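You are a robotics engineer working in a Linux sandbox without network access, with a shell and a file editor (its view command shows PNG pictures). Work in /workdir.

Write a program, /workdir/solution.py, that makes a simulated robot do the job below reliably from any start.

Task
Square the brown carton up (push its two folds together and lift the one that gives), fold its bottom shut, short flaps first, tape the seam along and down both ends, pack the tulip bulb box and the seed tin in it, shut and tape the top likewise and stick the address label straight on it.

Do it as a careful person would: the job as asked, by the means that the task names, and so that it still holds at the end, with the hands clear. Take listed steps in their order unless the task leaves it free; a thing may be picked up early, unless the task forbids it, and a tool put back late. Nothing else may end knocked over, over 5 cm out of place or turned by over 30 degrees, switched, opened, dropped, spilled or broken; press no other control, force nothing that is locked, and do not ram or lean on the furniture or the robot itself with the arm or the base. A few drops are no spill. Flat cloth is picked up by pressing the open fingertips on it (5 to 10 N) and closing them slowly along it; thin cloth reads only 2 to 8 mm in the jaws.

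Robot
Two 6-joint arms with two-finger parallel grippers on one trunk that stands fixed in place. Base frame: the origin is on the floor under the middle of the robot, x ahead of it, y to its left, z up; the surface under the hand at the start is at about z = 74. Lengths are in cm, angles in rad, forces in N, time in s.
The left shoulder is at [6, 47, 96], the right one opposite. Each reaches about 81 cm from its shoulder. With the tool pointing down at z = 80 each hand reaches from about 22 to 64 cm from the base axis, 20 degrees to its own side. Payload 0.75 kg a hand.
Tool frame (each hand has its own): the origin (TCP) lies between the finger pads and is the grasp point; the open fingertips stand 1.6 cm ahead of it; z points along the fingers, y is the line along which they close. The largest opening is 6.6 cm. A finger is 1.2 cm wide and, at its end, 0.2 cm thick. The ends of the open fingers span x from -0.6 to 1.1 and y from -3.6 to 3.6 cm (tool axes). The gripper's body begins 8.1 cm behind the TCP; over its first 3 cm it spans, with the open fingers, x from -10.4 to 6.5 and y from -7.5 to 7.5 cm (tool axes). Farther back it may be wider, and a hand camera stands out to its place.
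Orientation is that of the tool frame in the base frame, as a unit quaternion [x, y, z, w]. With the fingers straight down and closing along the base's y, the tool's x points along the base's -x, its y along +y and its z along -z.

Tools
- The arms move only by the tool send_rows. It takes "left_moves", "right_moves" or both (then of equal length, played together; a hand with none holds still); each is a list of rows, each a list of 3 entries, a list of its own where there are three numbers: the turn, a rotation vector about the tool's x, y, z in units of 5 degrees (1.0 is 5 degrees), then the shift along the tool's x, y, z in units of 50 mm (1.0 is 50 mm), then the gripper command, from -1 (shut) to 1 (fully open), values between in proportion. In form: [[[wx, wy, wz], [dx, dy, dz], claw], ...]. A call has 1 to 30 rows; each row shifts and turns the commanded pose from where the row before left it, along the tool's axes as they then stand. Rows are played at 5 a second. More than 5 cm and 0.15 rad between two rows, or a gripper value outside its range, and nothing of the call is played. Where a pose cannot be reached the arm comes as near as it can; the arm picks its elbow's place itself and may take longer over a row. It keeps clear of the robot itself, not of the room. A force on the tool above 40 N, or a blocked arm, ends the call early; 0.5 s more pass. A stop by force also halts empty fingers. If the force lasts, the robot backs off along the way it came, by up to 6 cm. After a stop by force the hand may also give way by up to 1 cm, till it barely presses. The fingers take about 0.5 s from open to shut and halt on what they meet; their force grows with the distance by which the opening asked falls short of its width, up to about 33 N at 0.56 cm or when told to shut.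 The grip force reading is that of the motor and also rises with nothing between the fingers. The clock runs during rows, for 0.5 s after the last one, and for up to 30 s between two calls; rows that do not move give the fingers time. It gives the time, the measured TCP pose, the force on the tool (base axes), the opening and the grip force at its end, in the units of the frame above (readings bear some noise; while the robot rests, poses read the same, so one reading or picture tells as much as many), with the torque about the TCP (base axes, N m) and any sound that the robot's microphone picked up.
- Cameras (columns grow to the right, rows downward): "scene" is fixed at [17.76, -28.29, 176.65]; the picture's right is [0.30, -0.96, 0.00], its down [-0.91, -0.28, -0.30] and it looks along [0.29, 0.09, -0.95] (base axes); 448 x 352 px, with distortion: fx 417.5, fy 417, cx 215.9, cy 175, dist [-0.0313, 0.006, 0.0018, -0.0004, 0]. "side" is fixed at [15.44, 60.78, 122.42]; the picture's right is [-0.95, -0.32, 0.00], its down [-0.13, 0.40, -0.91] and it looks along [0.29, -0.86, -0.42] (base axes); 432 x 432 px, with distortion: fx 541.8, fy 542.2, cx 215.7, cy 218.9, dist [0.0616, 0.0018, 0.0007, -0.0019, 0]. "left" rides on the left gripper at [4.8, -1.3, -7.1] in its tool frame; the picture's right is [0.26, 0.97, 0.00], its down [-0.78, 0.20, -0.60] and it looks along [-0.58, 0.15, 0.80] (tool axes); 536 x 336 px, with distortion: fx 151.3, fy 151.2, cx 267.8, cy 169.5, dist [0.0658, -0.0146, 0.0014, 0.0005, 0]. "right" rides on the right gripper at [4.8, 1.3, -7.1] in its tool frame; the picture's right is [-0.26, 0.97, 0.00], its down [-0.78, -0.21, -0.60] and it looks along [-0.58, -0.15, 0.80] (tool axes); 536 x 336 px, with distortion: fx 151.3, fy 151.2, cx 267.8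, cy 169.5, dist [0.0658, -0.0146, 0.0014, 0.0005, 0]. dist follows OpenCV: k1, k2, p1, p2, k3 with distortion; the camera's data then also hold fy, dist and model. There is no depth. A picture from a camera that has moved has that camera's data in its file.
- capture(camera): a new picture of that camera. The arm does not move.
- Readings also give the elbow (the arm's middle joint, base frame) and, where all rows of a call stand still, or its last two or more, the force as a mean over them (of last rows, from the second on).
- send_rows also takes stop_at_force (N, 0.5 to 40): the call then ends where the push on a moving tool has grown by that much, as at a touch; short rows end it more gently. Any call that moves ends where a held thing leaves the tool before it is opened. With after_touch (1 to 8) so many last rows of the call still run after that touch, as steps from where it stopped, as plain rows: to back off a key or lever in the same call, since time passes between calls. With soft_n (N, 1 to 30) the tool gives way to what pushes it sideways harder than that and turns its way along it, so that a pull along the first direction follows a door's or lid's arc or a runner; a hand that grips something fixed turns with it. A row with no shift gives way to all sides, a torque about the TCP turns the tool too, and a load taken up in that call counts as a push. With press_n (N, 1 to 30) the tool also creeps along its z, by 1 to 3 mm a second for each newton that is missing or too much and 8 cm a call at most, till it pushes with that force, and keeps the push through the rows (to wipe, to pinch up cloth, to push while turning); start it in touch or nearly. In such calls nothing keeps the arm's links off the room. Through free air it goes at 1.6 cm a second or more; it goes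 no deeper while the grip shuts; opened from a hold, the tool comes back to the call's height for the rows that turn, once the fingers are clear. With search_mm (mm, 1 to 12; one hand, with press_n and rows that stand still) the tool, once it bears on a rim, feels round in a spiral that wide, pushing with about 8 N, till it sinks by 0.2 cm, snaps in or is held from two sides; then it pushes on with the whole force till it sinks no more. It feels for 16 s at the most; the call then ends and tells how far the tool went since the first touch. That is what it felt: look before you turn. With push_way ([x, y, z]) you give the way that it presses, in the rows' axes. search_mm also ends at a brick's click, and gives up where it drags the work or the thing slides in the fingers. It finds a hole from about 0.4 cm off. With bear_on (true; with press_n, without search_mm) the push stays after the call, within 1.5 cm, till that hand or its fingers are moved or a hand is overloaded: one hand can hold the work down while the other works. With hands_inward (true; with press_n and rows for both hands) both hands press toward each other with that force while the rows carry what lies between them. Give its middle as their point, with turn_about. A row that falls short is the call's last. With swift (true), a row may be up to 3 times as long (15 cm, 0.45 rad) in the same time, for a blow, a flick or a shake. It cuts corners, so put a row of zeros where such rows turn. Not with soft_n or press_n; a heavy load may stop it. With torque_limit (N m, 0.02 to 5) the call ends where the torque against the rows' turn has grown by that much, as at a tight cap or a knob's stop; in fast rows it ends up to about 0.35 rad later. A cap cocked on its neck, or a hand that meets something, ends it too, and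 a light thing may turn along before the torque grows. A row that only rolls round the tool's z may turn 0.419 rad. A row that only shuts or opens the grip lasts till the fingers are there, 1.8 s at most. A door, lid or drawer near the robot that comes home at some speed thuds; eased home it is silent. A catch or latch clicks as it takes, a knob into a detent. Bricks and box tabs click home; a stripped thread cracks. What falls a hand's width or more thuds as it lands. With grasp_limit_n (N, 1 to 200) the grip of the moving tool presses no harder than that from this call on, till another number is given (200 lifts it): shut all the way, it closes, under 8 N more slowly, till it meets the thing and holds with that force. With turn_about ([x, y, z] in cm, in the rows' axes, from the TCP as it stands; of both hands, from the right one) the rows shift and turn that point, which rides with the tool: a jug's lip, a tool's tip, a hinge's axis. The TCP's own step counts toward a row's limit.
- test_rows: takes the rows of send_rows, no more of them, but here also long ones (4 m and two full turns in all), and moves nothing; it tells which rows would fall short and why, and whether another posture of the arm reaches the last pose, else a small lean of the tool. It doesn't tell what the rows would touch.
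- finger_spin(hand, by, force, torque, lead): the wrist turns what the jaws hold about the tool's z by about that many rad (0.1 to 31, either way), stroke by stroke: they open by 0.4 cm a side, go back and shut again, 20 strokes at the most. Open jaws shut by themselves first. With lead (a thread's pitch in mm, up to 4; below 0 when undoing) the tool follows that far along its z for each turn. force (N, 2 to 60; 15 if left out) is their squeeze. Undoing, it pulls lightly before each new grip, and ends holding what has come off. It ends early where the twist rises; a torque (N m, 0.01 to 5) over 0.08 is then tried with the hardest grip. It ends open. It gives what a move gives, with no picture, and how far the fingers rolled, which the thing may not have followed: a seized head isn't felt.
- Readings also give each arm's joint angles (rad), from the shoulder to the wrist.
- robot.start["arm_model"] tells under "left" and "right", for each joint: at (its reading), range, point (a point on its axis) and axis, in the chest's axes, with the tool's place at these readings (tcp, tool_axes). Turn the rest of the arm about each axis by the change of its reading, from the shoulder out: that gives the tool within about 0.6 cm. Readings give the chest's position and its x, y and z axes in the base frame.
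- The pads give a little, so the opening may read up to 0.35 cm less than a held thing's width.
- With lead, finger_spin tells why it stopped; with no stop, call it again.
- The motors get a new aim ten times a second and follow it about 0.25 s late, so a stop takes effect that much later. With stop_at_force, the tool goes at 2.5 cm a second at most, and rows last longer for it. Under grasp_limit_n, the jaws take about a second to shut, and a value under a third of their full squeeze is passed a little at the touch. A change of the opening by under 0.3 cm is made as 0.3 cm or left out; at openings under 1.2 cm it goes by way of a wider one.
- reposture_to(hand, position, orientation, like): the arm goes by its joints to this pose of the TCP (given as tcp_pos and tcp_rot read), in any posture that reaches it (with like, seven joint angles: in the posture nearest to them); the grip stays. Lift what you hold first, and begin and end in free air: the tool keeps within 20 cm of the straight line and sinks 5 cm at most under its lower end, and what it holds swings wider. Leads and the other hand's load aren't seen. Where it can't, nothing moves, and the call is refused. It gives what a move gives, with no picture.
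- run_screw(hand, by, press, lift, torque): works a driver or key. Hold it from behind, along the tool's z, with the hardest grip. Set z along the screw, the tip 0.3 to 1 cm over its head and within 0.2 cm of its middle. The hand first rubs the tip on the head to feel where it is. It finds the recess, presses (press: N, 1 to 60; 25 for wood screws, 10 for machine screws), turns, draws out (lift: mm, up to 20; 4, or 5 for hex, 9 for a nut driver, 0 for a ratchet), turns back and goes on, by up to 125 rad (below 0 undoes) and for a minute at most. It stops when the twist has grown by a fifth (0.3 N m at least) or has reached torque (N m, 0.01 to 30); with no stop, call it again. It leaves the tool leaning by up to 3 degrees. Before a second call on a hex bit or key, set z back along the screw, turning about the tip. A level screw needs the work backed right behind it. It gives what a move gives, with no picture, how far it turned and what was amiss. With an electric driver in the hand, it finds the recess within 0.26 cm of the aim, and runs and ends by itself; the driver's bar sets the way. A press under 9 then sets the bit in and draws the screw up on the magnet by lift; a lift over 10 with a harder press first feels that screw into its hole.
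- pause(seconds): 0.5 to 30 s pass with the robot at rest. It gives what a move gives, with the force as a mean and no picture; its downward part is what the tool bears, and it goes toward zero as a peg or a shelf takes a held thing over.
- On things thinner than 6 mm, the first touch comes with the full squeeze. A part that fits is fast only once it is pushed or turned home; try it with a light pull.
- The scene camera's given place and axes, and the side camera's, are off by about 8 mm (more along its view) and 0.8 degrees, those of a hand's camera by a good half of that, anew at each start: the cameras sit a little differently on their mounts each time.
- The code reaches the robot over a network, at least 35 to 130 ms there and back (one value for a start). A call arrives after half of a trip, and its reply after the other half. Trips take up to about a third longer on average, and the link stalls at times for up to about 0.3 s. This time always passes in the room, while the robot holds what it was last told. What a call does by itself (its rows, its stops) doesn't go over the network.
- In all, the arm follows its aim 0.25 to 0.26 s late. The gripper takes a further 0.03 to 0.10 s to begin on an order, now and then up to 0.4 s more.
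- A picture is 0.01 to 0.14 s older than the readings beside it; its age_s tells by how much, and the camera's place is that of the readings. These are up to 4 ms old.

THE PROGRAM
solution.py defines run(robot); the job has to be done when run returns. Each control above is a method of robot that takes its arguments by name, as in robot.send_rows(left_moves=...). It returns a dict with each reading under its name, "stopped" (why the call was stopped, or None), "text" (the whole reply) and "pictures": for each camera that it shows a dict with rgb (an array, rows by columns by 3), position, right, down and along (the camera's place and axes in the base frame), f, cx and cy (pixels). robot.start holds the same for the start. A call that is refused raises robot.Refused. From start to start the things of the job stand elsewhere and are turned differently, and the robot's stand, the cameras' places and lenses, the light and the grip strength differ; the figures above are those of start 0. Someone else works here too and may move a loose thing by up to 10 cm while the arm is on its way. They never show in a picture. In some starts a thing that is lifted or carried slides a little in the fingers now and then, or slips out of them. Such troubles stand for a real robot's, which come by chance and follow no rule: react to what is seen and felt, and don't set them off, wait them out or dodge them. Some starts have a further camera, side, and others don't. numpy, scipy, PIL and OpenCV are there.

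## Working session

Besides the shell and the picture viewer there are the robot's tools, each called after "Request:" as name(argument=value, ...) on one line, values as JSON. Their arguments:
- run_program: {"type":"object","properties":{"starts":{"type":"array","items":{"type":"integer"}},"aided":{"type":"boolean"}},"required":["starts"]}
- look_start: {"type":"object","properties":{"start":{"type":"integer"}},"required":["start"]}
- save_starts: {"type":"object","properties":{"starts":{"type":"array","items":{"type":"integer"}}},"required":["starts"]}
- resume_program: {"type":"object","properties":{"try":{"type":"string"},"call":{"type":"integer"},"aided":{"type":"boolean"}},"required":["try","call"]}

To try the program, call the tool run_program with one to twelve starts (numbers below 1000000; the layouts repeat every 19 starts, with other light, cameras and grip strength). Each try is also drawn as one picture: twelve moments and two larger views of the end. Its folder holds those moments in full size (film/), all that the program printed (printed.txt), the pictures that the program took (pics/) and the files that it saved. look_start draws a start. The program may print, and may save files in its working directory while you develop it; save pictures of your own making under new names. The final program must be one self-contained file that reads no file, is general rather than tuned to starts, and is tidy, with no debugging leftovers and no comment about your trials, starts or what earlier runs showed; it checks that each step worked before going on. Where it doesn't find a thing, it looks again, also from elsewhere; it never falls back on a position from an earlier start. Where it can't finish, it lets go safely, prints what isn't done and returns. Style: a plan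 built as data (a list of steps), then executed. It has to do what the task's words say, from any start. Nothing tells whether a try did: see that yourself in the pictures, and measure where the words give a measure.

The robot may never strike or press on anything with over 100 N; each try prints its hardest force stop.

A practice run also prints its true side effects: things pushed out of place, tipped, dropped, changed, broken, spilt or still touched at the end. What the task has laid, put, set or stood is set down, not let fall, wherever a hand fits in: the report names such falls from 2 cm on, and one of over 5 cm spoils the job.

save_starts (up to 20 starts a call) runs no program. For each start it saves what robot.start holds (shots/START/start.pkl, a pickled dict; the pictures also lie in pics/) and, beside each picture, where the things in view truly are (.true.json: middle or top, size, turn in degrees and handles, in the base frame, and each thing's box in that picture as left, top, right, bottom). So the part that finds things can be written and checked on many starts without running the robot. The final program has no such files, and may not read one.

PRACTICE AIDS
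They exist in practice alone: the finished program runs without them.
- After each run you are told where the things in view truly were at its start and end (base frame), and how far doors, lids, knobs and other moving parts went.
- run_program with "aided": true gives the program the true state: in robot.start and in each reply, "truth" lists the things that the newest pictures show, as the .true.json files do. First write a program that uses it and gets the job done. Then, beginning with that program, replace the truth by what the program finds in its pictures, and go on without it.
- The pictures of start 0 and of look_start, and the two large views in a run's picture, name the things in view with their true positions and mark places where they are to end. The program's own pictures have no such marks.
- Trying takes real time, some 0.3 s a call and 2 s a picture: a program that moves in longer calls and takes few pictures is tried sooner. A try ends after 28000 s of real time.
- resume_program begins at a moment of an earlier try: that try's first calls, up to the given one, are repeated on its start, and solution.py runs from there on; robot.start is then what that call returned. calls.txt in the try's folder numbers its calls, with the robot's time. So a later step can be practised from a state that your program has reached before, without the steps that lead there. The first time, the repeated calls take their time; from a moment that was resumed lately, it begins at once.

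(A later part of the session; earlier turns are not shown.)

```bash
cd /workdir && cat src/80_plan.py src/85_steps.py
```

```text
# ---------------------------------------------------------------- finding room for each stage

HAND_BODY = np.vstack([cuboid((-1.3, 1.3), np.linspace(-7.5, 7.5, 5), (-9.8, -7.5)),
                       cuboid((-10.6, -6), (-2.3, 0, 2.3), (-14, -10)),
                       cuboid(6.5, (-2, 2), -8.3), cuboid(5.3, (-2, 2), -7.2),
                       cuboid((-2.5, 2.5), (-3, 3), (-22, -18, -14))])


def hand_points(poses, width=6.6):
    fingers = [cuboid(both_ways(0.6 + 0.28 * back), both_ways(width / 2 + 0.2 + 0.33 * back), FINGERTIP - back)
               for back in (0, 3, 6)]
    return np.vstack([np.vstack([HAND_BODY, *fingers]) @ pose.R.T + pose.p for pose in poses])


def sheet(s, t, z):
    """Points all over a level rectangle with these ends."""
    return cuboid(*[np.linspace(*ends, int((ends[1] - ends[0]) / 3.5) + 2) for ends in (s, t)], z)


def shortfall(*margins):
    return sum(min(margin, 0) ** 2 for margin in margins)


class Need:
    """What a stage needs, in the carton's frame: free room, table underfoot, and hands in reach."""

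    def __init__(self, room, feet=None, width=6.6, taping=False, **poses):
        self.room = np.vstack([room, *[hand_points(path, width) for path in poses.values()]])
        self.feet, self.taping, self.poses = feet, taping, poses

    def strain(self, job, place):
        points = place.world(self.room) + Z
        points = points[points[:, 2] < TABLE + 16]
        gaps = vec(*[block.distance(points).min(initial=9) for block in job.fixtures(not self.taping)])
        margins = [*2 * (gaps - 1.5), *5 * (gaps - 0.9)]
        for hand, path in self.poses.items():
            path = [place.pose(pose) for pose in path]
            reach = [norm(pose.p - HAND * pose.R[:, 2] - SHOULDER[hand]) for pose in path]
            bend = min((abs(q[4]) for pose in path for q in postures(hand, pose)), default=1)
            margins += [58.5 - max(reach), (min(reach) - 20) / 2, 15 * (bend - 0.27)]
        if self.feet is not None:
            margins.append(job.inland(place.world(self.feet)).min() / 2)
        return shortfall(*margins)


@cache
def lying_needs():
    """For sliding the flat carton, for cracking it, for raising its walls, and for leaning them over."""
    across = both_ways(HIGH + FLAP - 1)
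    feet, body = cuboid((0, 2 * LONG), both_ways(HIGH + 4), 0), sheet((1, FLAT - 1), across, 0.5)
    leaning = np.vstack([sheet((-z, 2 * LONG), both_ways(HIGH + FLAP + 0.5), z) for z in (0, 4, 7.5, 11)])
    stops = [behind_left_fold(ORIGIN, s, 0, angle) for s, angle in product((-3, 0), (0, 100))]
    return (Need(body),
            Need(body, feet, 0, left=[at_left_fold(ORIGIN, s, 0, pitch) for s, pitch in ((1, 66), (-1, 66), (-2, 58))],
                 right=[at_right_fold(ORIGIN, 1, z) for z in (0, 10)]),
            Need(body, left=stops, right=[shifted(astride_fold(ORIGIN, 15, 0), 2.2 * X)]),
            Need(leaning, feet, left=stops, right=[astride_fold(ORIGIN, 135)]))


@cache
def pinch_needs(angle):
    """For each direction from which the right hand can pinch the near flap, the most level first."""
    top = top_wall(ORIGIN, angle)
    return {way: Need(top.p, right=to_near_flap(top, *way)[1:]) for way in product((13, 18, 23), (0, -15, -30))}


@cache
def standing_needs(level):
    """With the upper creases at level: for setting the carton down, for folding its flaps, and for taping them."""
    low, turned, slack = TABLE - level, *((0, 2) if level == ON_FLAPS else (180, 1))
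    body = sheet(both_ways(LONG + slack), both_ways(WIDE + slack), (low + 2, low + 5))
    feet = cuboid(both_ways(LONG + 2 * slack - 4), both_ways(WIDE + 2 * slack - 4), 0)
    left, right = ([at_ends(ORIGIN.moved(z=-HIGH - 1.3 * cos(turned)), way * turned, 3, turned / 10)[hand] for way in (1.0, -1.0)]
                   for hand in HANDS)
    holds = [across_seam(ORIGIN), beside_seam(ORIGIN)]
    stages = (-15, 3, -5), (-15, -5, 0), (13, -4.5, -90), (17, -3, -42)
    gun = np.vstack([drum(12.4, 2.5, (-2.5, 2.5), 5.5), cuboid((-6, 0, 6), (-1.2, 1.2), (-1.7, 1.7)),
                     cuboid((22, 24.7), (-4.5, 2), (-3, 0, 3))])
    return (Need(body, feet, left=left, right=right + [ORIGIN.tool(0, WIDE, 5, 90, 87, -90)] * (level == ON_FLAPS)),
            Need(Z, left=[at_short_flap(ORIGIN, -1, 100, -25, 25), at_far_flap(ORIGIN, 90), *holds]),
            Need(np.vstack([gun @ pose.R.T + pose.p for pose in (gun_over(ORIGIN, *stage) for stage in stages)]), taping=True,
                 right=[with_gun(held_pose(*HELD), ORIGIN, *stage) for stage in stages]))


def standing_place(job, level, needs, distance, slew):
    """A free place at about that distance from the left shoulder, with the seam pointing to it within slew."""
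    rated = []
    for az, farther, yaw in product(range(-76, -51), (-6, -4.5, -3, -2, -1, 0, 1, 2), range(-slew, 13, 4)):
        place = Place((*(SHOULDER["left"] + (distance + farther) * heading(az))[:2], level), az + yaw)
        dislike = ((az + 61) / 10) ** 2 + (farther / (1.5 if farther > 0 else 4)) ** 2 + (1.2 * yaw / slew) ** 2
        rated.append((sum(need.strain(job, place) for need in needs) + dislike, place))
    return min(rated, key=lambda r: r[0])[1]


def best_shift(job, flat, leaning, pinches):
    """The strain and the shift of the best place, right of flat, to lean the walls over and pinch the flap."""
    return min((leaning.strain(job, flat.moved(shift)) + shift / 15
                + min(need.strain(job, flat.moved(shift)) + (pitch - 13) / 10 for (pitch, _), need in pinches.items()), shift)
               for shift in (0, 4, 8, 12))


def opening_strain(job, flat):
    """How ill suited a place is for opening the carton; the right arm pushes hard only on a line near its shoulder."""
    _, cracking, raising, _ = lying_needs()
    return (cracking.strain(job, flat) + raising.strain(job, flat)
            + shortfall((18 - abs(flat.yaw + 88)) / 4, (36 + flat.local(SHOULDER["right"])[1]) / 3))


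def lying_strain(job, flat):
    return opening_strain(job, flat) + best_shift(job, flat, lying_needs()[-1], pinch_needs(85))[0]


def lying_place(job):
    """Where to square the carton: where it lies, unless there is too little room or reach there."""
    start, sliding = job.flat, lying_needs()[0]

    def effort(place):
        return norm(place.at(FLAT / 2) - start.at(FLAT / 2)) / 10 + abs(place.yaw - start.yaw) / 8 + (place is not start)

    places = [start] + [Place((x, y, TABLE), start.yaw + yaw) for x, y, yaw in
                        product(range(26, 51, 2), range(-18, 7, 2), range(-24, 25, 6))]
    places.sort(key=lambda place: effort(place) + opening_strain(job, place))
    return min(places[:60], key=lambda place: effort(place) + lying_strain(job, place)
               + sum(sliding.strain(job, start.toward(place, share)) for share in (0.3, 0.6)))


def label_grips(job):
    """For each azimuth and pitch of the left fingers at the label: the room that they need, and their drawback."""
    grips = {}
    for az, pitch in product((-20, -30, -10, -40), (12, 20)):
        way = to_label(job.label, az, pitch)
        room = hand_points(way[1:5], 3.3)
        grips[az, pitch] = room, (abs(az + 20) / 20 + (pitch - 12) / 8 + shortfall(
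            STAND.distance(room).min() - 0.5, 20 * (job.rig.left.posture(way)[0] - 0.1)))
    return grips


def label_strain(box, room, drawback):
    return drawback + shortfall(box_block(box).distance(room).min() - 1.5)


def labelling_place(job):
    """Where the shut carton leaves the left hand room at the feeder."""
    ends = at_ends(ORIGIN.moved(z=1.3 - HIGH), 180, 3, 18)
    need = Need(sheet(both_ways(LONG), both_ways(WIDE), -5), cuboid(both_ways(LONG - 3), both_ways(WIDE - 3), 0),
                left=[ends["left"], at_label(ORIGIN.moved(t=3.4), -20, pitch=26)], right=[ends["right"]])
    grips = label_grips(job).values()

    def cost(place):
        way = norm(place.p - job.box.p)
        return min(label_strain(place, *grip) for grip in grips) + (way > 0) * (1 + way / 10 + need.strain(job, place))

    return min((Place(job.box.p + (x, y, 0), job.box.yaw) for x, y in product(range(-6, 9, 2), range(0, -25, -2))), key=cost)


def working_room(job):
    """Points that the carton and the hands will sweep in the stages still to come before packing."""
    points = [job.places["bottom"].world(need.room) for need in standing_needs(ON_FLAPS)]
    points += [job.places["packing"].world(standing_needs(ON_BOTTOM)[0].room)]
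    sliding, cracking, raising, leaning = lying_needs()
    flat = job.places["flat"]
    shift = best_shift(job, flat, leaning, pinch_needs(85))[1]
    points += [job.flat.toward(flat, share).world(sliding.room) for share in (0, 0.5)]
    points += [flat.world(cracking.room), flat.world(raising.room), flat.moved(shift).world(leaning.room)]
    points = np.vstack(points)
    return points[points[:, 2] < TABLE + 11]


def item_strain(job, item, place, room, margin=0):
    """How badly an item at place is in the way, or out of easy reach."""
    reach = norm((place.p - SHOULDER["left"])[:2])
    beside = box_block(job.places["packing"]).distance(place.world(cuboid(0, both_ways(4 * item.oblong), 0)), level=True).min()
    return shortfall(item_block(item, place).distance(room).min() - 2 - margin, beside - 6.5 - margin, 57 - margin - reach, (reach - 24) / 2)


def footprint(item, place):
    return place.world(sheet(both_ways(item.length / 2), both_ways(item.width / 2), 1))


def crowding(points, blocks):
    return shortfall(*[2 * (block.distance(points, level=True).min() - 3) for block in blocks])


def waiting_places(job, item, room, blocks):
    """The best free places on the table for an item, each with its cost."""
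    start, rated = job.items[item], []
    for x, y, yaw in product(range(20, 60, 2), range(0, 44, 2), range(-90, 90, 30) if item.oblong else [0]):
        place = Place((x, y, TABLE), start.yaw * item.oblong + yaw)
        points = footprint(item, place)
        footing = job.inland(points).min() - 2
        if footing > -1:
            rated.append((item_strain(job, item, place, room, 1) + item_strain(job, item, place, room, 4) / 20
                          + norm(place.p - start.p) / 20 + abs(yaw) / 120 + shortfall(2 * footing) + crowding(points, blocks), place))
    return sorted(rated, key=lambda r: r[0])[:60]


def waiting_place(job, item, room):
    """Where an item can wait, leaving a place for the other one if that has to move as well."""
    other = TIN if item == TULIPS else TULIPS
    ours = waiting_places(job, item, room, [*job.fixtures(), item_block(other, job.items[other])])
    moves = item_strain(job, other, job.items[other], room) > 0.1
    theirs = [(cost, footprint(other, place)) for cost, place in waiting_places(job, other, room, job.fixtures())] if moves else []
    return min(ours, key=lambda r: r[0] + min(
        (cost + crowding(points, [item_block(item, r[1])]) for cost, points in theirs), default=0))[1]


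# ---------------------------------------------------------------- the steps and their checks

def calibrate(job):
    job.rig.park()
    views = job.eyes.survey("left") + job.eyes.survey("right")
    expect(len(views) > 5, "the hand cameras did not make out the table")
    misfit = job.eyes.calibrate(views)
    job.trace("misfit", misfit)
    for hand in HANDS:
        expect(sum(view[0] == hand and m < 60 for view, m in zip(views, misfit)) > 3, f"the {hand} views disagree")


def take_stock(job):
    job.find_label()
    job.find_table()
    job.find_gun()
    job.find_lying_carton()
    for item in (TULIPS, TIN):
        job.find_item(item)
    job.places = {"gun": job.gun, "flat": lying_place(job),
                  "bottom": standing_place(job, ON_FLAPS, standing_needs(ON_FLAPS), 67.5, 12),
                  "packing": standing_place(job, ON_BOTTOM, standing_needs(ON_BOTTOM)[:1], 59, 24),
                  "top": standing_place(job, ON_BOTTOM, standing_needs(ON_BOTTOM), 66.5, 12)}
    job.trace("places")


def clear_way(job, item):
    room = working_room(job)
    if item_strain(job, item, job.find_item(item), room) > 0.1:
        move_item(job, item, waiting_place(job, item, room))
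        expect(item_strain(job, item, job.find_item(item), room) < 1, f"the {item.name} is still in the way")


def place_carton(job):
    def off():
        return max(norm(job.flat.at(s) - goal.at(s)) for s in (0, FLAT))

    def good():
        return off() < 1.5 or off() < 4 and lying_strain(job, job.flat) < lying_strain(job, goal) + 1 + 2 * job.attempt

    goal = job.places["flat"]
    job.find_lying_carton()
    if not good():
        slide_carton(job, goal)
        job.find_lying_carton()
        expect(good(), "the flat carton did not come along")


def open_carton(job):
    job.find_lying_carton()
    if job.angle < 12:
        place_carton(job)
        crack_carton(job, 31 + 2 * job.attempt)
        job.find_lying_carton()
    expect(job.angle >= 12, "the fold did not give")


def square_carton(job):
    job.find_lying_carton()
    overbend_carton(job, best_shift(job, job.flat, lying_needs()[-1], pinch_needs(85))[1])
    job.find_lying_carton()
    expect(72 < job.angle < 105, "the carton is not square")


def raise_carton(job):
    job.find_lying_carton()
    goal, top = job.places["bottom"], top_wall(job.flat, job.angle)

    def dislike(way):
        leeway = job.rig.right.posture(to_near_flap(top, *way) + standing_up(top, goal, *way))[0]
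        return needs[way].strain(job, job.flat) + way[0] / 10 + abs(way[1]) / 50 + shortfall(20 * (leeway - 0.1))

    needs = pinch_needs(job.angle)
    job.trace("pinch", min(needs, key=dislike))
    stand_carton(job, goal, *min(needs, key=dislike))
    job.find_box(job.box, OPEN)


def fold_short_flaps(job):
    job.find_box(job.box, OPEN)
    crease_short_flaps(job)
    job.rig.park()
    job.find_box(job.box, CREASED)


def fold_first_long_flap(job):
    pin_short_flaps(job)
    job.trace("box")
    fold_far_flap(job)
    job.trace("box")


def fold_second_long_flap(job):
    if job.holding != across_seam:
        job.holding = None
        fold_near_flap(job)
        job.trace("box")
        hand_over_flaps(job)
        job.rig.park("right")
    job.find_box(job.box, SHUT, lookouts=())


def fetch_gun(job):
    job.find_box(job.box, SHUT, lookouts=())
    job.find_gun()
    take_gun(job)


def tape_seam(job):
    rig, strip = job.rig, Strip(job)
    strip.start()
    strip.run_along()
    strip.finish()
    rig.move(left=[shifted(rig.left.target, by) for by in (3 * Z, job.box.way(-10, 8, 14))], push={"left": 0 * Z})
    job.holding = None
    rig.park("left")


def put_gun_back(job):
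    def at_home():
        job.find_gun()
        return job.gun_side > 0 and norm(job.gun.at(9) - home.at(9)) < 4 and abs(wrap(job.gun.yaw - home.yaw)) < 25

    home = job.places["gun"]
    if not job.held and not at_home():
        job.rig.left.grip = 1
        job.rig.fly(left=shifted(across_seam(job.box), 3 * Z))
        take_gun(job)
        job.rig.park("left")
    if job.held:
        return_gun(job)
    expect(at_home(), "the tape gun is out of place")
    job.find_box(job.box, SHUT)


def turn_carton(job):
    turn_over(job)
    job.find_box(job.box, OPEN)


def pack_item(job, item):
    job.find_box(job.box, OPEN)
    job.find_item(item)
    pack(job, item)


def bring_carton(job, goal):
    shift_carton(job, goal)
    job.find_box(goal, job.flaps)
    expect(norm(goal.p - job.box.p) < 2 and abs(goal.yaw - job.box.yaw) < 6, "the carton did not come along")


def place_for_closing(job):
    job.find_box(job.box, OPEN)
    bring_carton(job, job.places["top"])


def clear_feeder(job):
    job.find_label()
    goal = labelling_place(job)
    job.trace("az", goal.p - job.box.p)
    if norm(goal.p - job.box.p) > 0:
        bring_carton(job, goal)


def label_carton(job):
    job.find_label()
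    grips = label_grips(job)
    take_label(job, *min(grips, key=lambda grip: label_strain(job.box, *grips[grip])))
    job.trace("az", job.label_grip)
    stick_label(job)


Step = namedtuple("Step", "what action details tries back", defaults=((), 1, 0))  # back: steps to repeat before a new try

PLAN = [
    Step("calibrate the arms", calibrate, tries=2),
    Step("find the things", take_stock, tries=2),
    Step("stand the tulip bulb box out of the way", clear_way, (TULIPS,), 4),
    Step("stand the seed tin out of the way", clear_way, (TIN,), 4),
    Step("slide the flat carton to where there is room", place_carton, tries=4),
    Step("push the folds together and lift one", open_carton, tries=5),
    Step("square the carton up", square_carton, tries=3),
    Step("stand the carton bottom up", raise_carton),
    Step("fold the bottom's short flaps", fold_short_flaps),
    Step("fold the bottom's far long flap", fold_first_long_flap, tries=3, back=1),
    Step("fold the bottom's near long flap", fold_second_long_flap, tries=2, back=2),
    Step("take the tape gun", fetch_gun, tries=4),
    Step("tape the bottom", tape_seam, tries=3, back=2),
    Step("put the tape gun back", put_gun_back, tries=4),
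    Step("turn the carton over", turn_carton),
    Step("pack the tulip bulb box", pack_item, (TULIPS,), 3),
    Step("pack the seed tin", pack_item, (TIN,), 3),
    Step("slide the carton to where both arms reach it", place_for_closing, tries=3),
    Step("fold the top's short flaps", fold_short_flaps),
    Step("fold the top's far long flap", fold_first_long_flap, tries=3, back=1),
    Step("fold the top's near long flap", fold_second_long_flap, tries=2, back=2),
    Step("take the tape gun again", fetch_gun, tries=4),
    Step("tape the top", tape_seam, tries=3, back=2),
    Step("put the tape gun back again", put_gun_back, tries=4),
    Step("make room at the label feeder", clear_feeder, tries=2),
    Step("stick the label on", label_carton),
]


def back_off(rig, arm):
    """Take the load off the fingers, whether they squeeze or spread, and draw them back."""
    if arm.grip < grip_for(arm.width - 0.15):
        rig.jaws(**{arm.hand: 1})
    elif grip_for(arm.width) < arm.grip < 1:
        rig.jaws(**{arm.hand: grip_for(arm.width / 2)})
    back = shifted(arm.target, 2 * Z - 5 * arm.target.R[:, 2])
    if not arm.parked and arm.leeway(arm.goal, [arm.target, back]) > 0:
        rig.move(**{arm.hand: back}, step=1.5)


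def let_go(job, hands):
    """Stop pushing, lay the gun down and take the hands clear; tell whether that worked."""
    rig = job.rig
    for _ in range(3):
        try:
            if job.held and rig.right.width > 1.5:
                return_gun(job)
            job.held = None
            rig.right.bear()
            rig.play({hand: [rig.arms[hand].q] * 3 for hand in hands}, push=dict.fromkeys(hands, 0 * Z))
            for hand in hands:
                back_off(rig, rig.arms[hand])
            rig.park(*hands)
            return True
        except Trouble as trouble:
            print(f"Trouble with letting go: {trouble}")
    return False


def carry_out(job, plan, done=0):
    """Work through the plan; give the number of steps done."""
    failures = [0] * len(plan)
    while done < len(plan):
        step, job.attempt = plan[done], failures[done]
        job.trace("step", done)
        try:
            step.action(job, *step.details)
            done += 1
        except Trouble as trouble:
            print(f"Trouble with '{step.what}': {trouble}")
            failures[done] += 1
            if not let_go(job, HANDS[bool(job.holding):]) or failures[done] == step.tries:
                let_go(job, HANDS)
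                break
            done -= step.back
    return done


def run(robot):
    done = carry_out(Job(robot), PLAN)
    if done < len(PLAN):
        print("Not done:", "; ".join(step.what for step in PLAN[done:]))
    else:
        print("The carton is packed, taped and labelled.")
```

```bash
cd /workdir && cat src/45_job.py src/70_pack.py src/75_label.py
```

```text
# ---------------------------------------------------------------- finding the things

LOOKOUT = {"left": tip(vec(24, 14, 108), aim(-25, 78)), "right": tip(vec(26, -38, 108), aim(0, 78))}
ALL_ROUND = range(-180, 180, 10)
OPEN, CREASED, SHUT = (0, 0, 0, 0), (0, 0, 53, 53), (90, 90, 90, 90)  # angles of an end's flaps
HELD = 34, 0, 0.2, 0.5, 0, 0  # how the gun mostly hangs in the pinch


def held_pose(angle, along, across, up, roll, yaw):
    """The gun in the tool's frame, swung by angle from the fingers' line."""
    R = turn(Y, angle - 90) @ rot(rad(vec(roll, 0, yaw)))
    return Pose(R @ vec(along, across, up), R)


class Job:
    """The robot and what is known of the things on its table."""

    def __init__(self, robot):
        self.rig = Rig(robot)
        self.eyes = Eyes(self.rig)
        self.attempt = 0  # of the step at hand
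        self.table = self.leaflet = self.label = self.gun = None
        self.flat, self.angle = None, 0  # the lying carton's left fold, and how far it is raised
        self.box, self.flaps = None, OPEN  # the middle of the standing carton's upper creases, and the flaps there
        self.gun_side = 1  # -1 where the gun has fallen on its other side
        self.held, self.slant = None, 0  # the gun in the right hand, and its angle to the fingers
        self.holding = None  # how the left hand holds the flaps down
        self.items = {}
        self.places = {}  # where the carton is to be for each stage, and where the gun belongs
        self.label_grip = None  # azimuth and pitch of the fingers that hold the label

    def views(self, lookouts=HANDS):
        """The scene camera's picture, then those of the hands, raised over the table."""
        yield self.eyes.look()
        for hand in lookouts:
            self.rig.fly(**{hand: LOOKOUT[hand]})
            self.rig.stay(hand, rows=2)
            picture = self.eyes.look(hand)
            self.rig.park(hand)
            yield picture

    def find(self, name, seek, needed, lookouts=HANDS):
        for picture in self.views(lookouts):
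            place, extras, match = seek(picture)
            self.report(name, place, extras, match, picture)
            if match >= needed:
                return place, extras
        raise Trouble(f"the {name} is not to be seen")

    def fixtures(self, with_gun=True):
        return [STAND, *self.leaflet, *feeder_blocks(self.label), *(gun_blocks(self.gun) if with_gun else ())]

    def clearance(self, points, aim_at=None):
        """The gap between points and all things but the one that is aimed at."""
        blocks = self.fixtures(aim_at is not self.gun)
        blocks += [item_block(item, place) for item, place in self.items.items() if item is not aim_at]
        blocks += [box_block(self.box, FLAP * (self.flaps != SHUT))] if self.box else []
        return min(block.distance(points).min() for block in blocks)

    def find_table(self):
        """The table's outline, and the leaflet that leans at its back."""
        picture, grid = self.eyes.look(), floor_grid()
        wood = morph(morph(is_green(picture.sample(picture.log, grid)), cv2.MORPH_CLOSE, 3), cv2.MORPH_OPEN, 7)
        if wood.sum() * CELL**2 < 1500:
            raise Trouble("the table is not to be seen")
        self.table = ConvexHull(grid[wood, :2]).equations
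        pale = (picture.sample(picture.shades["pale"], grid) > 0) & (self.inland(grid) > 0)
        for block in feeder_blocks(self.label):
            pale &= block.distance(grid, level=True) > 5
        sheet, self.leaflet = largest(morph(pale, cv2.MORPH_CLOSE, 3)), []
        if sheet.sum() * CELL**2 > 130:
            middle, (s, t), yaw = cv2.minAreaRect(grid[sheet, :2].astype(np.float32))
            self.leaflet = [Block(Place(vec(*middle, TABLE) + 0.5 * z * X, yaw), both_ways(s / 2), both_ways(t / 2), (0, z + 4))
                            for z in (0, 4, 8, 12)]

    def inland(self, points):
        """How far within the table's outline points lie."""
        return -(points[..., :2] @ self.table[:, :2].T + self.table[:, 2]).max(-1)

    def find_label(self):
        self.label, _ = self.find("label", lambda picture: locate(
            [picture], label_shape, search(picture, feeder_shape(), LABEL_LEVEL, ALL_ROUND)), 0.65)

    def find_gun(self):
        def seek(picture):
            found = [(locate([picture], lambda: gun_shape(side), search(picture, gun_shape(side)[:2], GUN_LEVEL, ALL_ROUND)), side)
                     for side in (1, -1)]
            return max(((place, [side], match) for (place, _, match), side in found), key=lambda found: found[2])

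        self.gun, (self.gun_side,) = self.find("tape gun", seek, 0.5, ["right"])

    def seek_item(self, picture, item):
        near = [(block, 7) for block in self.leaflet] + [(block, 1) for block in feeder_blocks(self.label)]
        near += [(item_block(TULIPS, self.items[TULIPS]), 1)] if item == TIN else []

        def barred(points):
            return np.any([self.inland(points) < -1, *[block.distance(points, level=True) < by for block, by in near]], 0)

        guesses = [search(picture, item_shape(item), TABLE, range(0, 180, 10) if item.oblong else [0], barred)]
        guesses += [self.items[item]] if item in self.items else []
        return max((locate([picture], lambda: item_shape(item), guess) for guess in guesses), key=lambda found: found[2])

    def find_item(self, item):
        self.items[item], _ = self.find(item.name, lambda picture: self.seek_item(picture, item), 0.7)
        return self.items[item]

    def confirm_item(self, item):
        """Make sure, from the left hand just over it, that an item is still where it was seen."""
        picture, place = self.eyes.look("left"), self.items[item]
        seen, _, match = locate([picture], lambda: item_shape(item), place)
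        self.report(item.name, seen, (), match, picture)
        if match < 0.3 or norm(seen.p - place.p) > 0.9 or item.oblong and abs(seen.yaw - place.yaw) > 8:
            raise Trouble(f"the {item.name} has been moved")

    def find_lying_carton(self):
        """From one side, raised walls can look like a shifted carton; so a fit near what is expected counts for more."""
        angles = (2,) if self.angle < 8 else (2, 15, 23, 33, 48, 68, 87, 105)

        def merit(found):
            place, (angle,), match = found
            return match - (min(0.03 * norm(place.p - self.flat.p) + 0.003 * abs(angle - self.angle), 0.15) if self.flat else 0)

        def seek(picture):
            return max((locate([picture], tube_shape, search(picture, tube_shape(angle), TABLE, range(-135, -39, 5)),
                               [angle], (3, 3, 10, min(angle / 2, 6))) for angle in angles), key=merit)

        self.flat, (self.angle,) = self.find("lying carton", seek, 0.6)

    def find_box(self, near, flaps, lookouts=HANDS):
        """Look for the standing carton near a place, then all over; give its shear."""
        level, shut = near.p[2], flaps == SHUT
        spread = 2, 2, 8, 4 if flaps == OPEN and level == ON_FLAPS else 1, *[0.1 if shut else 3] * 4, 0.4, 0.4
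        top = [("card", cuboid(both_ways(LONG), both_ways(WIDE), 0))]

        def seek(picture):
            guesses = near, search(picture, top, level, near.yaw + np.arange(-60, 61, 10))
            return max((locate([picture], lambda *x: box_shape(level, *x), guess, (0, *flaps, 0, 0), spread)
                        for guess in guesses), key=lambda found: found[2])

        self.box, extras = self.find("standing carton", seek, 0.45 if shut else 0.28, lookouts)
        self.flaps = flaps
        return extras[0]

    def find_gun_in_hand(self):
        """See how far the gun has swung in the pinch, from above and from between the left fingers."""
        tool, pictures = self.rig.right.pose, [self.eyes.look(), self.eyes.look("left")]
        shape = gun_shape() + [("card", cuboid((21, 24.3), (-2.2, -2), (-2.4, 2.4)))]

        def model(x):
            held = held_pose(*x)
            return [(shade, (corners @ held.R.T + held.p) @ tool.R.T + tool.p) for shade, corners in shape]

        x, match = max((fit(pictures, model, vec(angle, *HELD[1:]), (8, 0.5, 0.2, 0.3, 1.5, 1.5))
                        for angle in range(20, 70, 8)), key=lambda found: found[1])
        self.report("held", None, x, match, pictures[0])
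        if match < 0.12:
            raise Trouble("the tape gun is not to be seen in the hand")
        self.hold_gun(held_pose(*x))

    def hold_gun(self, held):
        self.held = held
        self.slant = deg(np.arctan2(held.R[0, 0], held.R[2, 0]))
        self.rig.right.bear(GUN_WEIGHT, *[held.p + held.R @ point for point in (GUN_CENTRE, ROLLER)])


# ---------------------------------------------------------------- turning over

def at_ends(axis, angle, off=0, steeper=0):
    """Both hands at the end walls, on the axis that the carton has been turned about by angle."""
    return {hand: tip(axis.at(side * (LONG + CARD / 2 + off)),
                      turn(axis.way(1), angle + lead) @ aim(axis.yaw + 90 + 90 * side, pitch * cos(angle + lead), 180))
            for hand, side, pitch, lead in (("left", -1, 15 + steeper, np.copysign(15, angle)), ("right", 1, 20 + steeper / 2, 0))}


def turn_over(job):
    """Squeeze the end walls between the open fingertips, level with the centre of mass, and roll both hands."""
    rig, goal = job.rig, job.places["packing"]
    start, end = job.box.moved(z=-HIGH - 1.3), goal.moved(z=-HIGH + 1.3)
    high = [Place((*place.p[:2], 98), place.yaw) for place in (start, end)]
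    turning = [(high[0].toward(high[1], angle / 180), angle) for angle in range(0, 181, 20)]
    stages = [(start.moved(z=14), 0, 4), (start, 0, 2), (start, 0), *turning, (end.moved(z=6), 180),
              (end.moved(z=1.5), 180), (end, 180), (end, 180, 2, 10), (end.moved(z=18), 180, 5, 10)]

    def hands(way, part=slice(None)):
        return {hand: [at_ends(axis, way * angle, *more)[hand] for axis, angle, *more in stages[part]] for hand in HANDS}

    way = max((1.0, -1.0), key=lambda w: min(rig.arms[hand].posture(path)[0] for hand, path in hands(w).items()))

    def go(first, last, squeeze=17, lift=0.5, **options):
        axis = stages[first][0]
        rig.move(**hands(way, slice(first, last)), **options,
                 push={"left": axis.way(squeeze, 0, lift), "right": axis.way(-squeeze, 0, lift)})

    rig.left.grip = rig.right.grip = 1
    rig.fly(**hands(way))
    go(1, 2, 0, 0)
    rig.settle(*HANDS)
    go(2, 3, 0, 0, step=0.6)
    rig.press(rows=4, left=start.way(17), right=start.way(-17))
    go(3, 4, step=2)
    job.trace("box")
    go(4, 7)
    go(7, 10)
    go(10, -4, step=2)
    job.trace("box")
    go(-4, -3, step=0.6)
    job.trace("box")
    go(-3, -2, lift=0, step=0.4, hold=1)
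    rig.press(rows=3, left=0 * Z, right=0 * Z)
    go(-2, None, 0, 0, step=2)
    rig.park()
    job.box = goal


def shift_carton(job, goal):
    """Squeeze the end walls of the upright carton and slide it to a place."""
    rig = job.rig
    start, end = (place.moved(z=1.3 - HIGH) for place in (job.box, goal))

    def hands(*stages):
        return {hand: [at_ends(axis.moved(z=up), 180, off, 18)[hand] for axis, up, off in stages] for hand in HANDS}

    rig.left.grip = rig.right.grip = 1
    rig.fly(**hands((start, 14, 3), (start, 0, 0), (end, 0, 0), (end, 14, 3)))
    rig.move(**hands((start, 0, 2)))
    rig.settle(*HANDS, within=0.25)
    rig.move(step=0.8, **hands((start, 0, 0)))
    rig.press(rows=3, left=start.way(13), right=start.way(-13))
    job.trace("box")
    for share in (0.5, 1):
        rig.move(step=1.2, hold=1, push={"left": end.way(13), "right": end.way(-13)}, **hands((start.toward(end, share), 0.3, 0)))
        job.trace("box")
    rig.press(left=0 * Z, right=0 * Z)
    rig.move(**hands((end, 0, 3), (end, 14, 4)))
    rig.park()
    job.box = goal


# ---------------------------------------------------------------- carrying the tulip box and the tin

def best_way(arm, ways, onward=False, clear=lambda way: 9):
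    """Of several paths, the first that keeps well off the joint limits and is clear, or else the best; onward: from where the arm is."""
    rated = []
    for way in ways:
        leeway = arm.leeway(arm.goal, [arm.target, *way]) if onward else arm.posture(way)[0]
        rated.append((min(leeway, 0.12 * (clear(way) - 1)), way))
        if rated[-1][0] > 0.12:
            break
    return max(rated, key=lambda r: r[0])[1]


def over_item(item, place, up=0, tilt=0, lean=0):
    """The TCP pose at the top of an item that tilts toward the shoulder; the fingers also lean along the item."""
    R = turn(np.cross(heading(azimuth(place.p - SHOULDER["left"])), Z), tilt)
    return Pose(place.at(z=up) + (item.height - 0.02 * lean) * R[:, 2], R @ aim(place.yaw, 90 - lean))


def grasps(item, place):
    """The item's place, turned to each way in which the fingers can take it."""
    outward = azimuth(place.p - SHOULDER["left"])
    if item.oblong:
        return sorted((place, place.moved(yaw=180)), key=lambda turned: abs(wrap(turned.yaw - outward)))
    return [Place(place.p, outward + by) for by in (0, 45, -45, 90, -90, 135, -135)]


def carry(job, item, ways):
    """Take an item by its top along the best of ways(place): over it, at it, ..., just over its goal, at its goal."""
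    rig, place = job.rig, job.items[item]
    path = best_way(rig.left, ways(place), clear=lambda way: job.clearance(hand_points(way[:2] + way[-1:] * (not job.box)), item))
    job.trace("az", job.clearance(hand_points(path[:2]), item))
    rig.left.grip = 1
    rig.fly(left=path)
    rig.move(left=shifted(path[1], 4 * Z))
    rig.settle("left")
    job.confirm_item(item)
    rig.move(left=path[1], step=1)
    rig.jaws(rows=6, limit=15, left=-1)
    job.trace("item", item)
    if abs(rig.left.width - item.width) > 0.8:
        raise Trouble(f"the fingers missed the {item.name}")
    rig.move(left=path[2:-3], step=2.5, push={"left": item.weight * Z})
    rig.settle("left", within=0.25)
    rig.move(left=path[-3:-1], step=1.5)
    rig.settle("left", within=0.25)
    rig.move(left=path[-1], step=0.7, hold=1)
    job.trace("item", item)
    rig.left.push, rig.left.trim = 0 * Z, np.zeros(6)
    rig.jaws(left=grip_for(item.width + 0.9))
    rig.move(left=path[:-5:-1][1:], step=2)
    rig.park()


def move_item(job, item, goal):
    """Stand an item elsewhere on the table."""
    def ways(place):
        for lean, start, turned in product((0, 12, 22, 32, 42), grasps(item, place), (0, 180)):
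            if lean == 0 or abs(wrap(start.yaw - azimuth(place.p - SHOULDER["left"]))) < 90:
                end = Place(goal.p, start.yaw + wrap(goal.yaw - start.yaw, 180) * item.oblong + turned)
                yield [over_item(item, at, up, lean=lean) for at, up in (
                    (start, 8), (start, -0.2), (start, 9.5), (start.toward(end, 0.5), 10),
                    (end, 9.5), (end, 6), (end, 1.5), (end, -0.2))]

    carry(job, item, ways)
    job.items[item] = goal


def pack(job, item):
    """Stand an item in the carton, with the hand turned so that its rail passes between the flaps."""
    box, floor = job.box, -2 * HIGH + 1.5 * CARD
    spot, turned, tilt, lean = item.stowage

    def ways(place):
        for start, yaw in product(grasps(item, place), (turned, -turned)):
            t = 8.6 * sin(lean) * sin(yaw)
            inside = [over_item(item, box.moved(s, t, floor, yaw), *stage, lean) for s, *stage in (
                (-3.5, 19.5, 12 + lean / 2), (min(spot, -2), 9, 7), (spot, 3.2, tilt + 1), (spot, 0, tilt))]
            yield [over_item(item, start, *stage, lean) for stage in ((8, 0), (-0.2, 0), (8, 2), (19.5, 12))] + inside

    carry(job, item, ways)
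    job.items[item] = box.moved(spot, 0, floor, turned)


# ---------------------------------------------------------------- the label

PINCHED = 1.8 - LABEL[0] / 2  # where the label is held, from its middle


def at_label(label, az, back=0, z=0, pitch=12):
    pose = label.tool(PINCHED, 0, z, az, pitch, -90)
    return shifted(pose, -back * heading(label.yaw + az))


def to_label(label, az, pitch):
    """The way of the left hand onto the label's free end, and up with it."""
    return [at_label(label, az, 4.5, 14, pitch), at_label(label, az, 4.5, 0, pitch), at_label(label, az, 0, 0, pitch),
            *[at_label(label.moved(s), az, 0, z, pitch) for s, z in ((-1.5, 1.5), (-3.5, 4), (-6, 9), (-7, 15))]]


def take_label(job, az, pitch):
    """Pinch the end that overhangs the feeder and peel the label off."""
    rig, path = job.rig, to_label(job.label, az, pitch)
    job.label_grip = az, pitch
    rig.left.grip = 0
    rig.fly(left=path)
    rig.move(left=path[1])
    rig.settle("left")
    rig.move(left=path[2], step=1)
    rig.settle("left")
    rig.jaws(rows=5, limit=200, left=-1)
    rig.move(left=path[3:], step=1)
    job.trace("label")


def stick_label(job):
    """Lay the label on the far half of the top; the right fingers dab it down before the left ones let go."""
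    rig, box = job.rig, job.box
    goal = box.moved(t=3.4)

    def left(z, pitch=26, back=0):
        return at_label(goal, job.label_grip[0], back, z, pitch)

    def right(s, z):
        return goal.tool(s, 0, z, 180, 65)

    def dab(s):
        rig.move(right=[shifted(rig.right.target, 1.2 * Z), right(s, 1.5)], push={"right": 0 * Z})
        rig.move(right=right(s, 0.4), step=0.6)
        rig.press(right=-12 * Z)

    rig.right.grip = grip_for(4.2)
    rig.fly(right=[right(14, 14), right(4.5, 0), right(-5, 0)])
    rig.move(left=[left(12, 15), left(8, 15)])
    rig.settle("left")
    job.trace("label")
    rig.move(left=left(3, 20), step=1)
    rig.move(left=left(0.6), step=0.7)
    rig.settle("left")
    job.trace("label")
    rig.move(right=right(4.7, 3))
    rig.settle("right")
    for s in (4.7, 2.2, -0.3):
        dab(s)
    job.trace("label")
    rig.move(left=left(1.1), grip={"left": grip_for(1.2)}, hold=2)
    rig.move(left=left(1.1, back=3), step=0.5)
    job.trace("label")
    rig.move(left=[left(3, back=10), left(14, back=14)], step=2)
    for s in (-2.6, -4.9):
        dab(s)
    rig.move(right=[right(-4.9, 3), right(5, 14)], push={"right": 0 * Z})
    rig.park()
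    job.trace("label")
```

```bash
cd /workdir && cat src/35_fit.py src/40_things.py; ls | head -100; ls runs 2>/dev/null | tail -12
```

```text
# ---------------------------------------------------------------- fitting shapes to pictures
# A shape is a list of convex parts, each given by the shade that it shows and by its corners.

def cuboid(s, t, z):
    return vec(*product(*map(np.atleast_1d, (s, t, z))))


def drum(s, t, z, radius):
    return np.vstack([cuboid(s + radius * cos(angle), t + radius * sin(angle), z) for angle in range(0, 360, 15)])


def search(picture, shape, z, yaws, barred=lambda points: False):
    """The place where a top view is most like the shape."""
    cell = 0.5
    half = int(max(norm(corners[:, :2], axis=1).max() for _, corners in shape) / cell) + 5
    views = [picture.sample(picture.shades[shade], floor_grid(z + corners[:, 2].max(), cell)) for shade, corners in shape]
    grid, found = floor_grid(z, cell), []
    penalty = 9.0 * barred(grid)
    for yaw in yaws:
        likeness = -penalty
        for (_, corners), view in zip(shape, views):
            inside = np.zeros((2 * half + 1,) * 2, np.uint8)
            outline = half - (corners @ turn(Z, yaw).T)[:, 1::-1] / cell
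            cv2.fillConvexPoly(inside, cv2.convexHull(outline.round().astype(np.int32)), 1)
            ring = morph(inside, cv2.MORPH_DILATE, 4) & (inside == 0)
            likeness = likeness + cv2.filter2D(view, -1, inside / inside.sum() - ring / ring.sum())
        found.append((likeness.max(), Place(grid.reshape(-1, 3)[likeness.argmax()], yaw)))
    return max(found, key=lambda f: f[0])[1]


def rim(picture, corners):
    """Weights of the corners that give points round a part's silhouette, and the outward way at each."""
    local = (corners - picture.p) @ picture.R
    hull = cv2.convexHull((local[:, :2] / np.maximum(local[:, 2:], 0.1)).astype(np.float32), returnPoints=False)[:, 0]
    weights, sides, pick = [], [], np.eye(len(corners))
    for a, b in zip(hull, np.roll(hull, -1)):
        across = np.cross(corners[b] - corners[a], unit(corners[a] - picture.p))
        count = int(norm(across) / 0.7 + 0.6)
        weights += [pick[a] + (i + 0.5) / count * (pick[b] - pick[a]) for i in range(count)]
        sides += [corners[b] - corners[a]] * count
    points = np.reshape(weights, (-1, len(corners))) @ corners
    along = picture.pixel(points + 0.01 * np.reshape(sides, (-1, 3))) - picture.pixel(points)
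    return np.reshape(weights, (-1, len(corners))), along[:, ::-1] * (1, -1) / norm(along, axis=1, keepdims=True).clip(1e-9)


def edges(picture, model, x, steps, reach):
    """How far (cm) the pictured edges lie outside the model's, where they show, and how that changes with x."""
    variants = [model(x + step) for step in np.diag(steps)]
    offsets, slopes, shown, hidden = [], [], [], []
    for i, (shade, corners) in enumerate(model(x)):
        weights, outward = rim(picture, corners)
        pixels = picture.pixel(weights @ corners)
        scale = norm(picture.pixel(weights @ corners + 0.1 * picture.R[:, 0]) - pixels, axis=1).clip(1e-3) / 0.1
        line = pixels[:, None] + np.linspace(-reach, reach, 15)[:, None] * (outward * scale[:, None])[:, None]
        profile, grey = (cv2.remap(picture.shades[kind], *np.moveaxis(line.clip(-9, 2000).astype(np.float32), -1, 0),
                                   cv2.INTER_LINEAR, borderValue=np.nan) for kind in (shade, "grey"))
        inner, outer = np.nan_to_num(profile[:, :2].mean(1)), np.nan_to_num(profile[:, -2:].mean(1))
        screened = picture.covered | (picture.ground(pixels, STAND_TOP)[:, 0] < STAND_FRONT + reach + 0.5)
        hidden.append(np.isnan(profile).any(1) | (grey[:, -2:].mean(1) > 0) & screened & (shade != "paper"))
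        shown.append((inner - outer > 0.9) & ~hidden[-1])
        offsets.append(reach * (2 * np.nan_to_num(profile.mean(1)) - inner - outer) / np.maximum(inner - outer, 0.1))
        slopes.append(np.column_stack([((picture.pixel(weights @ variant[i][1]) - pixels) * outward).sum(1) / scale
                                       for variant in variants]))
    return [np.concatenate(part) for part in (offsets, slopes, shown, hidden)]


def fit(pictures, model, start, spread, reaches=(2.4, 2.4, 1.5, 1.5, 0.9, 0.9, 0.7)):
    """The numbers x that make model(x) match the pictures, and the share of its open edges that then do."""
    spread, change = vec(*spread), np.zeros(len(start))
    for reach in reaches:
        found = [edges(picture, model, start + change * spread, 0.02 * spread, reach) for picture in pictures]
        offset, slope, shown, hidden = map(np.concatenate, zip(*found))
        slope, step = slope / 0.02, 0 * change
        for _ in range(3):
            weight = shown / ((0.25 * reach) ** 2 + (offset - slope @ step) ** 2) / 3
            step = np.linalg.solve((slope.T * weight) @ slope + np.eye(len(step)), (slope.T * weight) @ offset - change)
        change = change + step
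    matched = shown & (np.abs(offset - slope @ step) < 0.3)
    return start + change * spread, matched.sum() / max((~hidden).sum(), 0.5 * len(hidden))


def locate(pictures, shape, guess, extras=(), spread=(3, 3, 10)):
    """Fit a shape that stands level near a place; extras are further numbers that the shape takes."""
    def model(x):
        place = Place((*x[:2], guess.p[2]), x[2])
        return [(shade, place.world(corners)) for shade, corners in shape(*x[3:])]

    x, match = fit(pictures, model, vec(*guess.p[:2], guess.yaw, *extras), spread)
    return Place((*x[:2], guess.p[2]), x[2]), x[3:], match


# ---------------------------------------------------------------- the things' measures and shapes

CARD, FLAP = 0.35, 7.5
LONG, WIDE, HIGH = 10.68, 7.68, 5.15  # from the carton's middle to its walls' and long flaps' creases
FLAT = 2 * (LONG + WIDE)  # from fold to fold of the flat carton
ON_FLAPS, ON_BOTTOM = TABLE + 2 * HIGH + FLAP - 0.05, TABLE + 2 * HIGH + 0.1  # heights of the upper creases
ROLLER, ROLLER_RADIUS = vec(23.45, -3.27, 0), 1.25  # in the gun's frame, from the handle's middle
NOSE, GUN_LEVEL = 24.0, TABLE + 2.9
GUN_WEIGHT, GUN_CENTRE = 4.0, vec(13, 1.2, 0)
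PAD_GRIP = 1.07  # torque (N cm) that the pads hold for each newton of squeeze
PINCH = 0.6  # how far ahead of the TCP a handle pivots
LABEL, LABEL_LEVEL = (11.4, 7.6), TABLE + 7.5

# An item's stowage: how far right of the carton's middle it goes, and the turn, tilt and lean of the hand there.
Item = namedtuple("Item", "name length width height oblong weight stowage")
TULIPS = Item("tulip bulb box", 13.0, 5.2, 7.0, True, 1.5, (0.4, 90, 5, 0))
TIN = Item("seed tin", 5.5, 5.5, 7.5, False, 1.0, (-5.7, 141, 1, 16))


def both_ways(half):
    return -half, half


def tube_shape(angle):
    """The lying carton, from its left fold, with its side walls raised by angle."""
    s, z = 2 * WIDE * cos(angle), 2 * WIDE * abs(sin(angle))
    ends, width = vec(0.22, 2 * LONG - 0.22), both_ways(HIGH + FLAP + 0.1)
    return [("card", np.vstack([cuboid(ends, width, (0, CARD)), cuboid(ends + s, width, z + 1.5 * CARD)]))]


def box_shape(level, shear=0, near=0, far=0, left=0, right=0, *sway):
    """The standing carton, from the middle of its upper creases, with its flaps bent in by these angles."""
    def walls(z):
        return cuboid(both_ways(LONG + CARD / 2), both_ways(WIDE + CARD / 2), z)

    def flap(out, half, reach, z, angle):
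        crease = np.outer(both_ways(half), np.cross(Z, out)) + (reach + CARD / 2) * out + z * Z
        return np.vstack([crease, crease + FLAP * (cos(angle) * Z - sin(angle) * out)])

    parts = [walls((-2 * HIGH, 0))]
    if level == ON_FLAPS:
        parts.append(np.vstack([walls(-2 * HIGH), walls(TABLE - level) + (*sway, 0)]))
    if near < 80:
        parts += [flap(-Y, LONG - 0.2, WIDE, 0, near), flap(Y, LONG - 0.2, WIDE, 0, far)]
    if left < 30:
        parts += [flap(-X, WIDE - 0.3, LONG, -0.4, left), flap(X, WIDE - 0.3, LONG, -0.4, right)]
    parts = [("card", part) for part in parts] + [("lit card", walls(CARD / 2))] * int(near >= 80)
    return [(shade, part + np.outer(part[:, 1] * sin(shear), X)) for shade, part in parts]


def item_shape(item):
    if item.oblong:
        return [("pale", cuboid(both_ways(item.length / 2), both_ways(item.width / 2), (0, item.height)))]
    return [("metal", drum(0, 0, item.height, item.width / 2))]


def label_shape():
    return [("paper", cuboid(both_ways(LABEL[0] / 2), both_ways(LABEL[1] / 2), 0))]


def feeder_shape():
    """The label, and the feeder's top on three sides of it."""
    rims = ((6.2, 8.5), (-6, 6)), ((-3, 8), (4.3, 6)), ((-3, 8), (-6, -4.3))
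    return label_shape() + [("grey", cuboid(s, t, 0)) for s, t in rims]


def gun_shape(side=1):
    """The lying gun, with its roll up (side 1) or with its side plate up (side -1)."""
    plate = vec((5, -1.4, -2.8), (24.1, -3.9, -2.8), (24.2, -3, -2.8), (16, 4.3, -2.8), (5, 4.3, -2.8))
    parts = [("red", cuboid((-6, 5.5 + side / 2), (-1.2, 1.2), (-1.7, 1.7))),
             ("red", drum(12.4, 2.5, 2.5, 3.8)) if side > 0 else ("pale", plate), ("card", drum(12.4, 2.5, (-2.4, 2.4), 5.5))]
    return [(shade, corners * (1, side, side)) for shade, corners in parts]


class Block:
    """A level box that stands for a thing in the way."""

    def __init__(self, place, s, t, z):
        low, high = vec(s, t, z).T
        self.place, self.half = place.moved(*(low + high) / 2), (high - low) / 2

    def distance(self, points, level=False):
        return (np.abs(self.place.local(points)) - self.half)[..., :2 if level else 3].max(-1)


def item_block(item, place):
    return Block(place, both_ways(item.length / 2), both_ways(item.width / 2), (0, item.height))


def box_block(box, flaps=0):
    return Block(box, both_ways(LONG + CARD / 2), both_ways(WIDE + CARD / 2), (TABLE - box.p[2], CARD + flaps))


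def feeder_blocks(label):
    return [Block(label, (-3.3, 8.6), (-6.2, 6.2), (-9, 0)), Block(label, (-5.7, 0), (-3.8, 3.8), (-3, 0))]


def gun_blocks(gun):
    return [Block(gun, s, t, (-4, 2.9)) for s, t in (((-6, 6), (-1.2, 1.2)), ((5, 18), (-3, 8)), ((18, 24.7), (-4.5, 3)))]


ORIGIN = Place((0, 0, 0), 0)
STAND = Block(ORIGIN, (-40, STAND_FRONT), (-90, 90), (0, STAND_TOP))
a1.py
a2.py
a3.py
a4.py
a5.py
body.py
core.py
dev.py
dev_old.py
e.py
e1.py
e2.py
e3.py
e_close.py
e_flaps.py
e_label0.py
e_long.py
e_spread.py
e_spread2.py
e_square.py
e_stand.py
e_tape0.py
e_tape1.py
e_tape2.py
e_tape3.py
ed.py
fv.py
g.pkl
guns.json
h.pkl
lay.py
lay2.py
lay3.py
lay4.py
lg.sh
lib0.py
ma.sh
mk.py
mock.py
mock2.py
pics
reg.py
runs
shots
solution.py
src
start0
sv.py
t1.py
t10.py
t11.py
t12.py
t13.py
t14.py
t15.py
t16.py
t2.py
t20.py
t21.py
t22.py
t23.py
t24.py
t25.py
t26.py
t27.py
t28.py
t29.py
t3.py
t30.py
t4.py
t5.py
t6.py
t7.py
t8.py
t9.py
tools_m.py
v
vt.py
103_start29
103_start33
104_start20
105_start20
105_start32
105_start36
105_start37
105_start41
105_start44
105_start46
105_start49
mock
```

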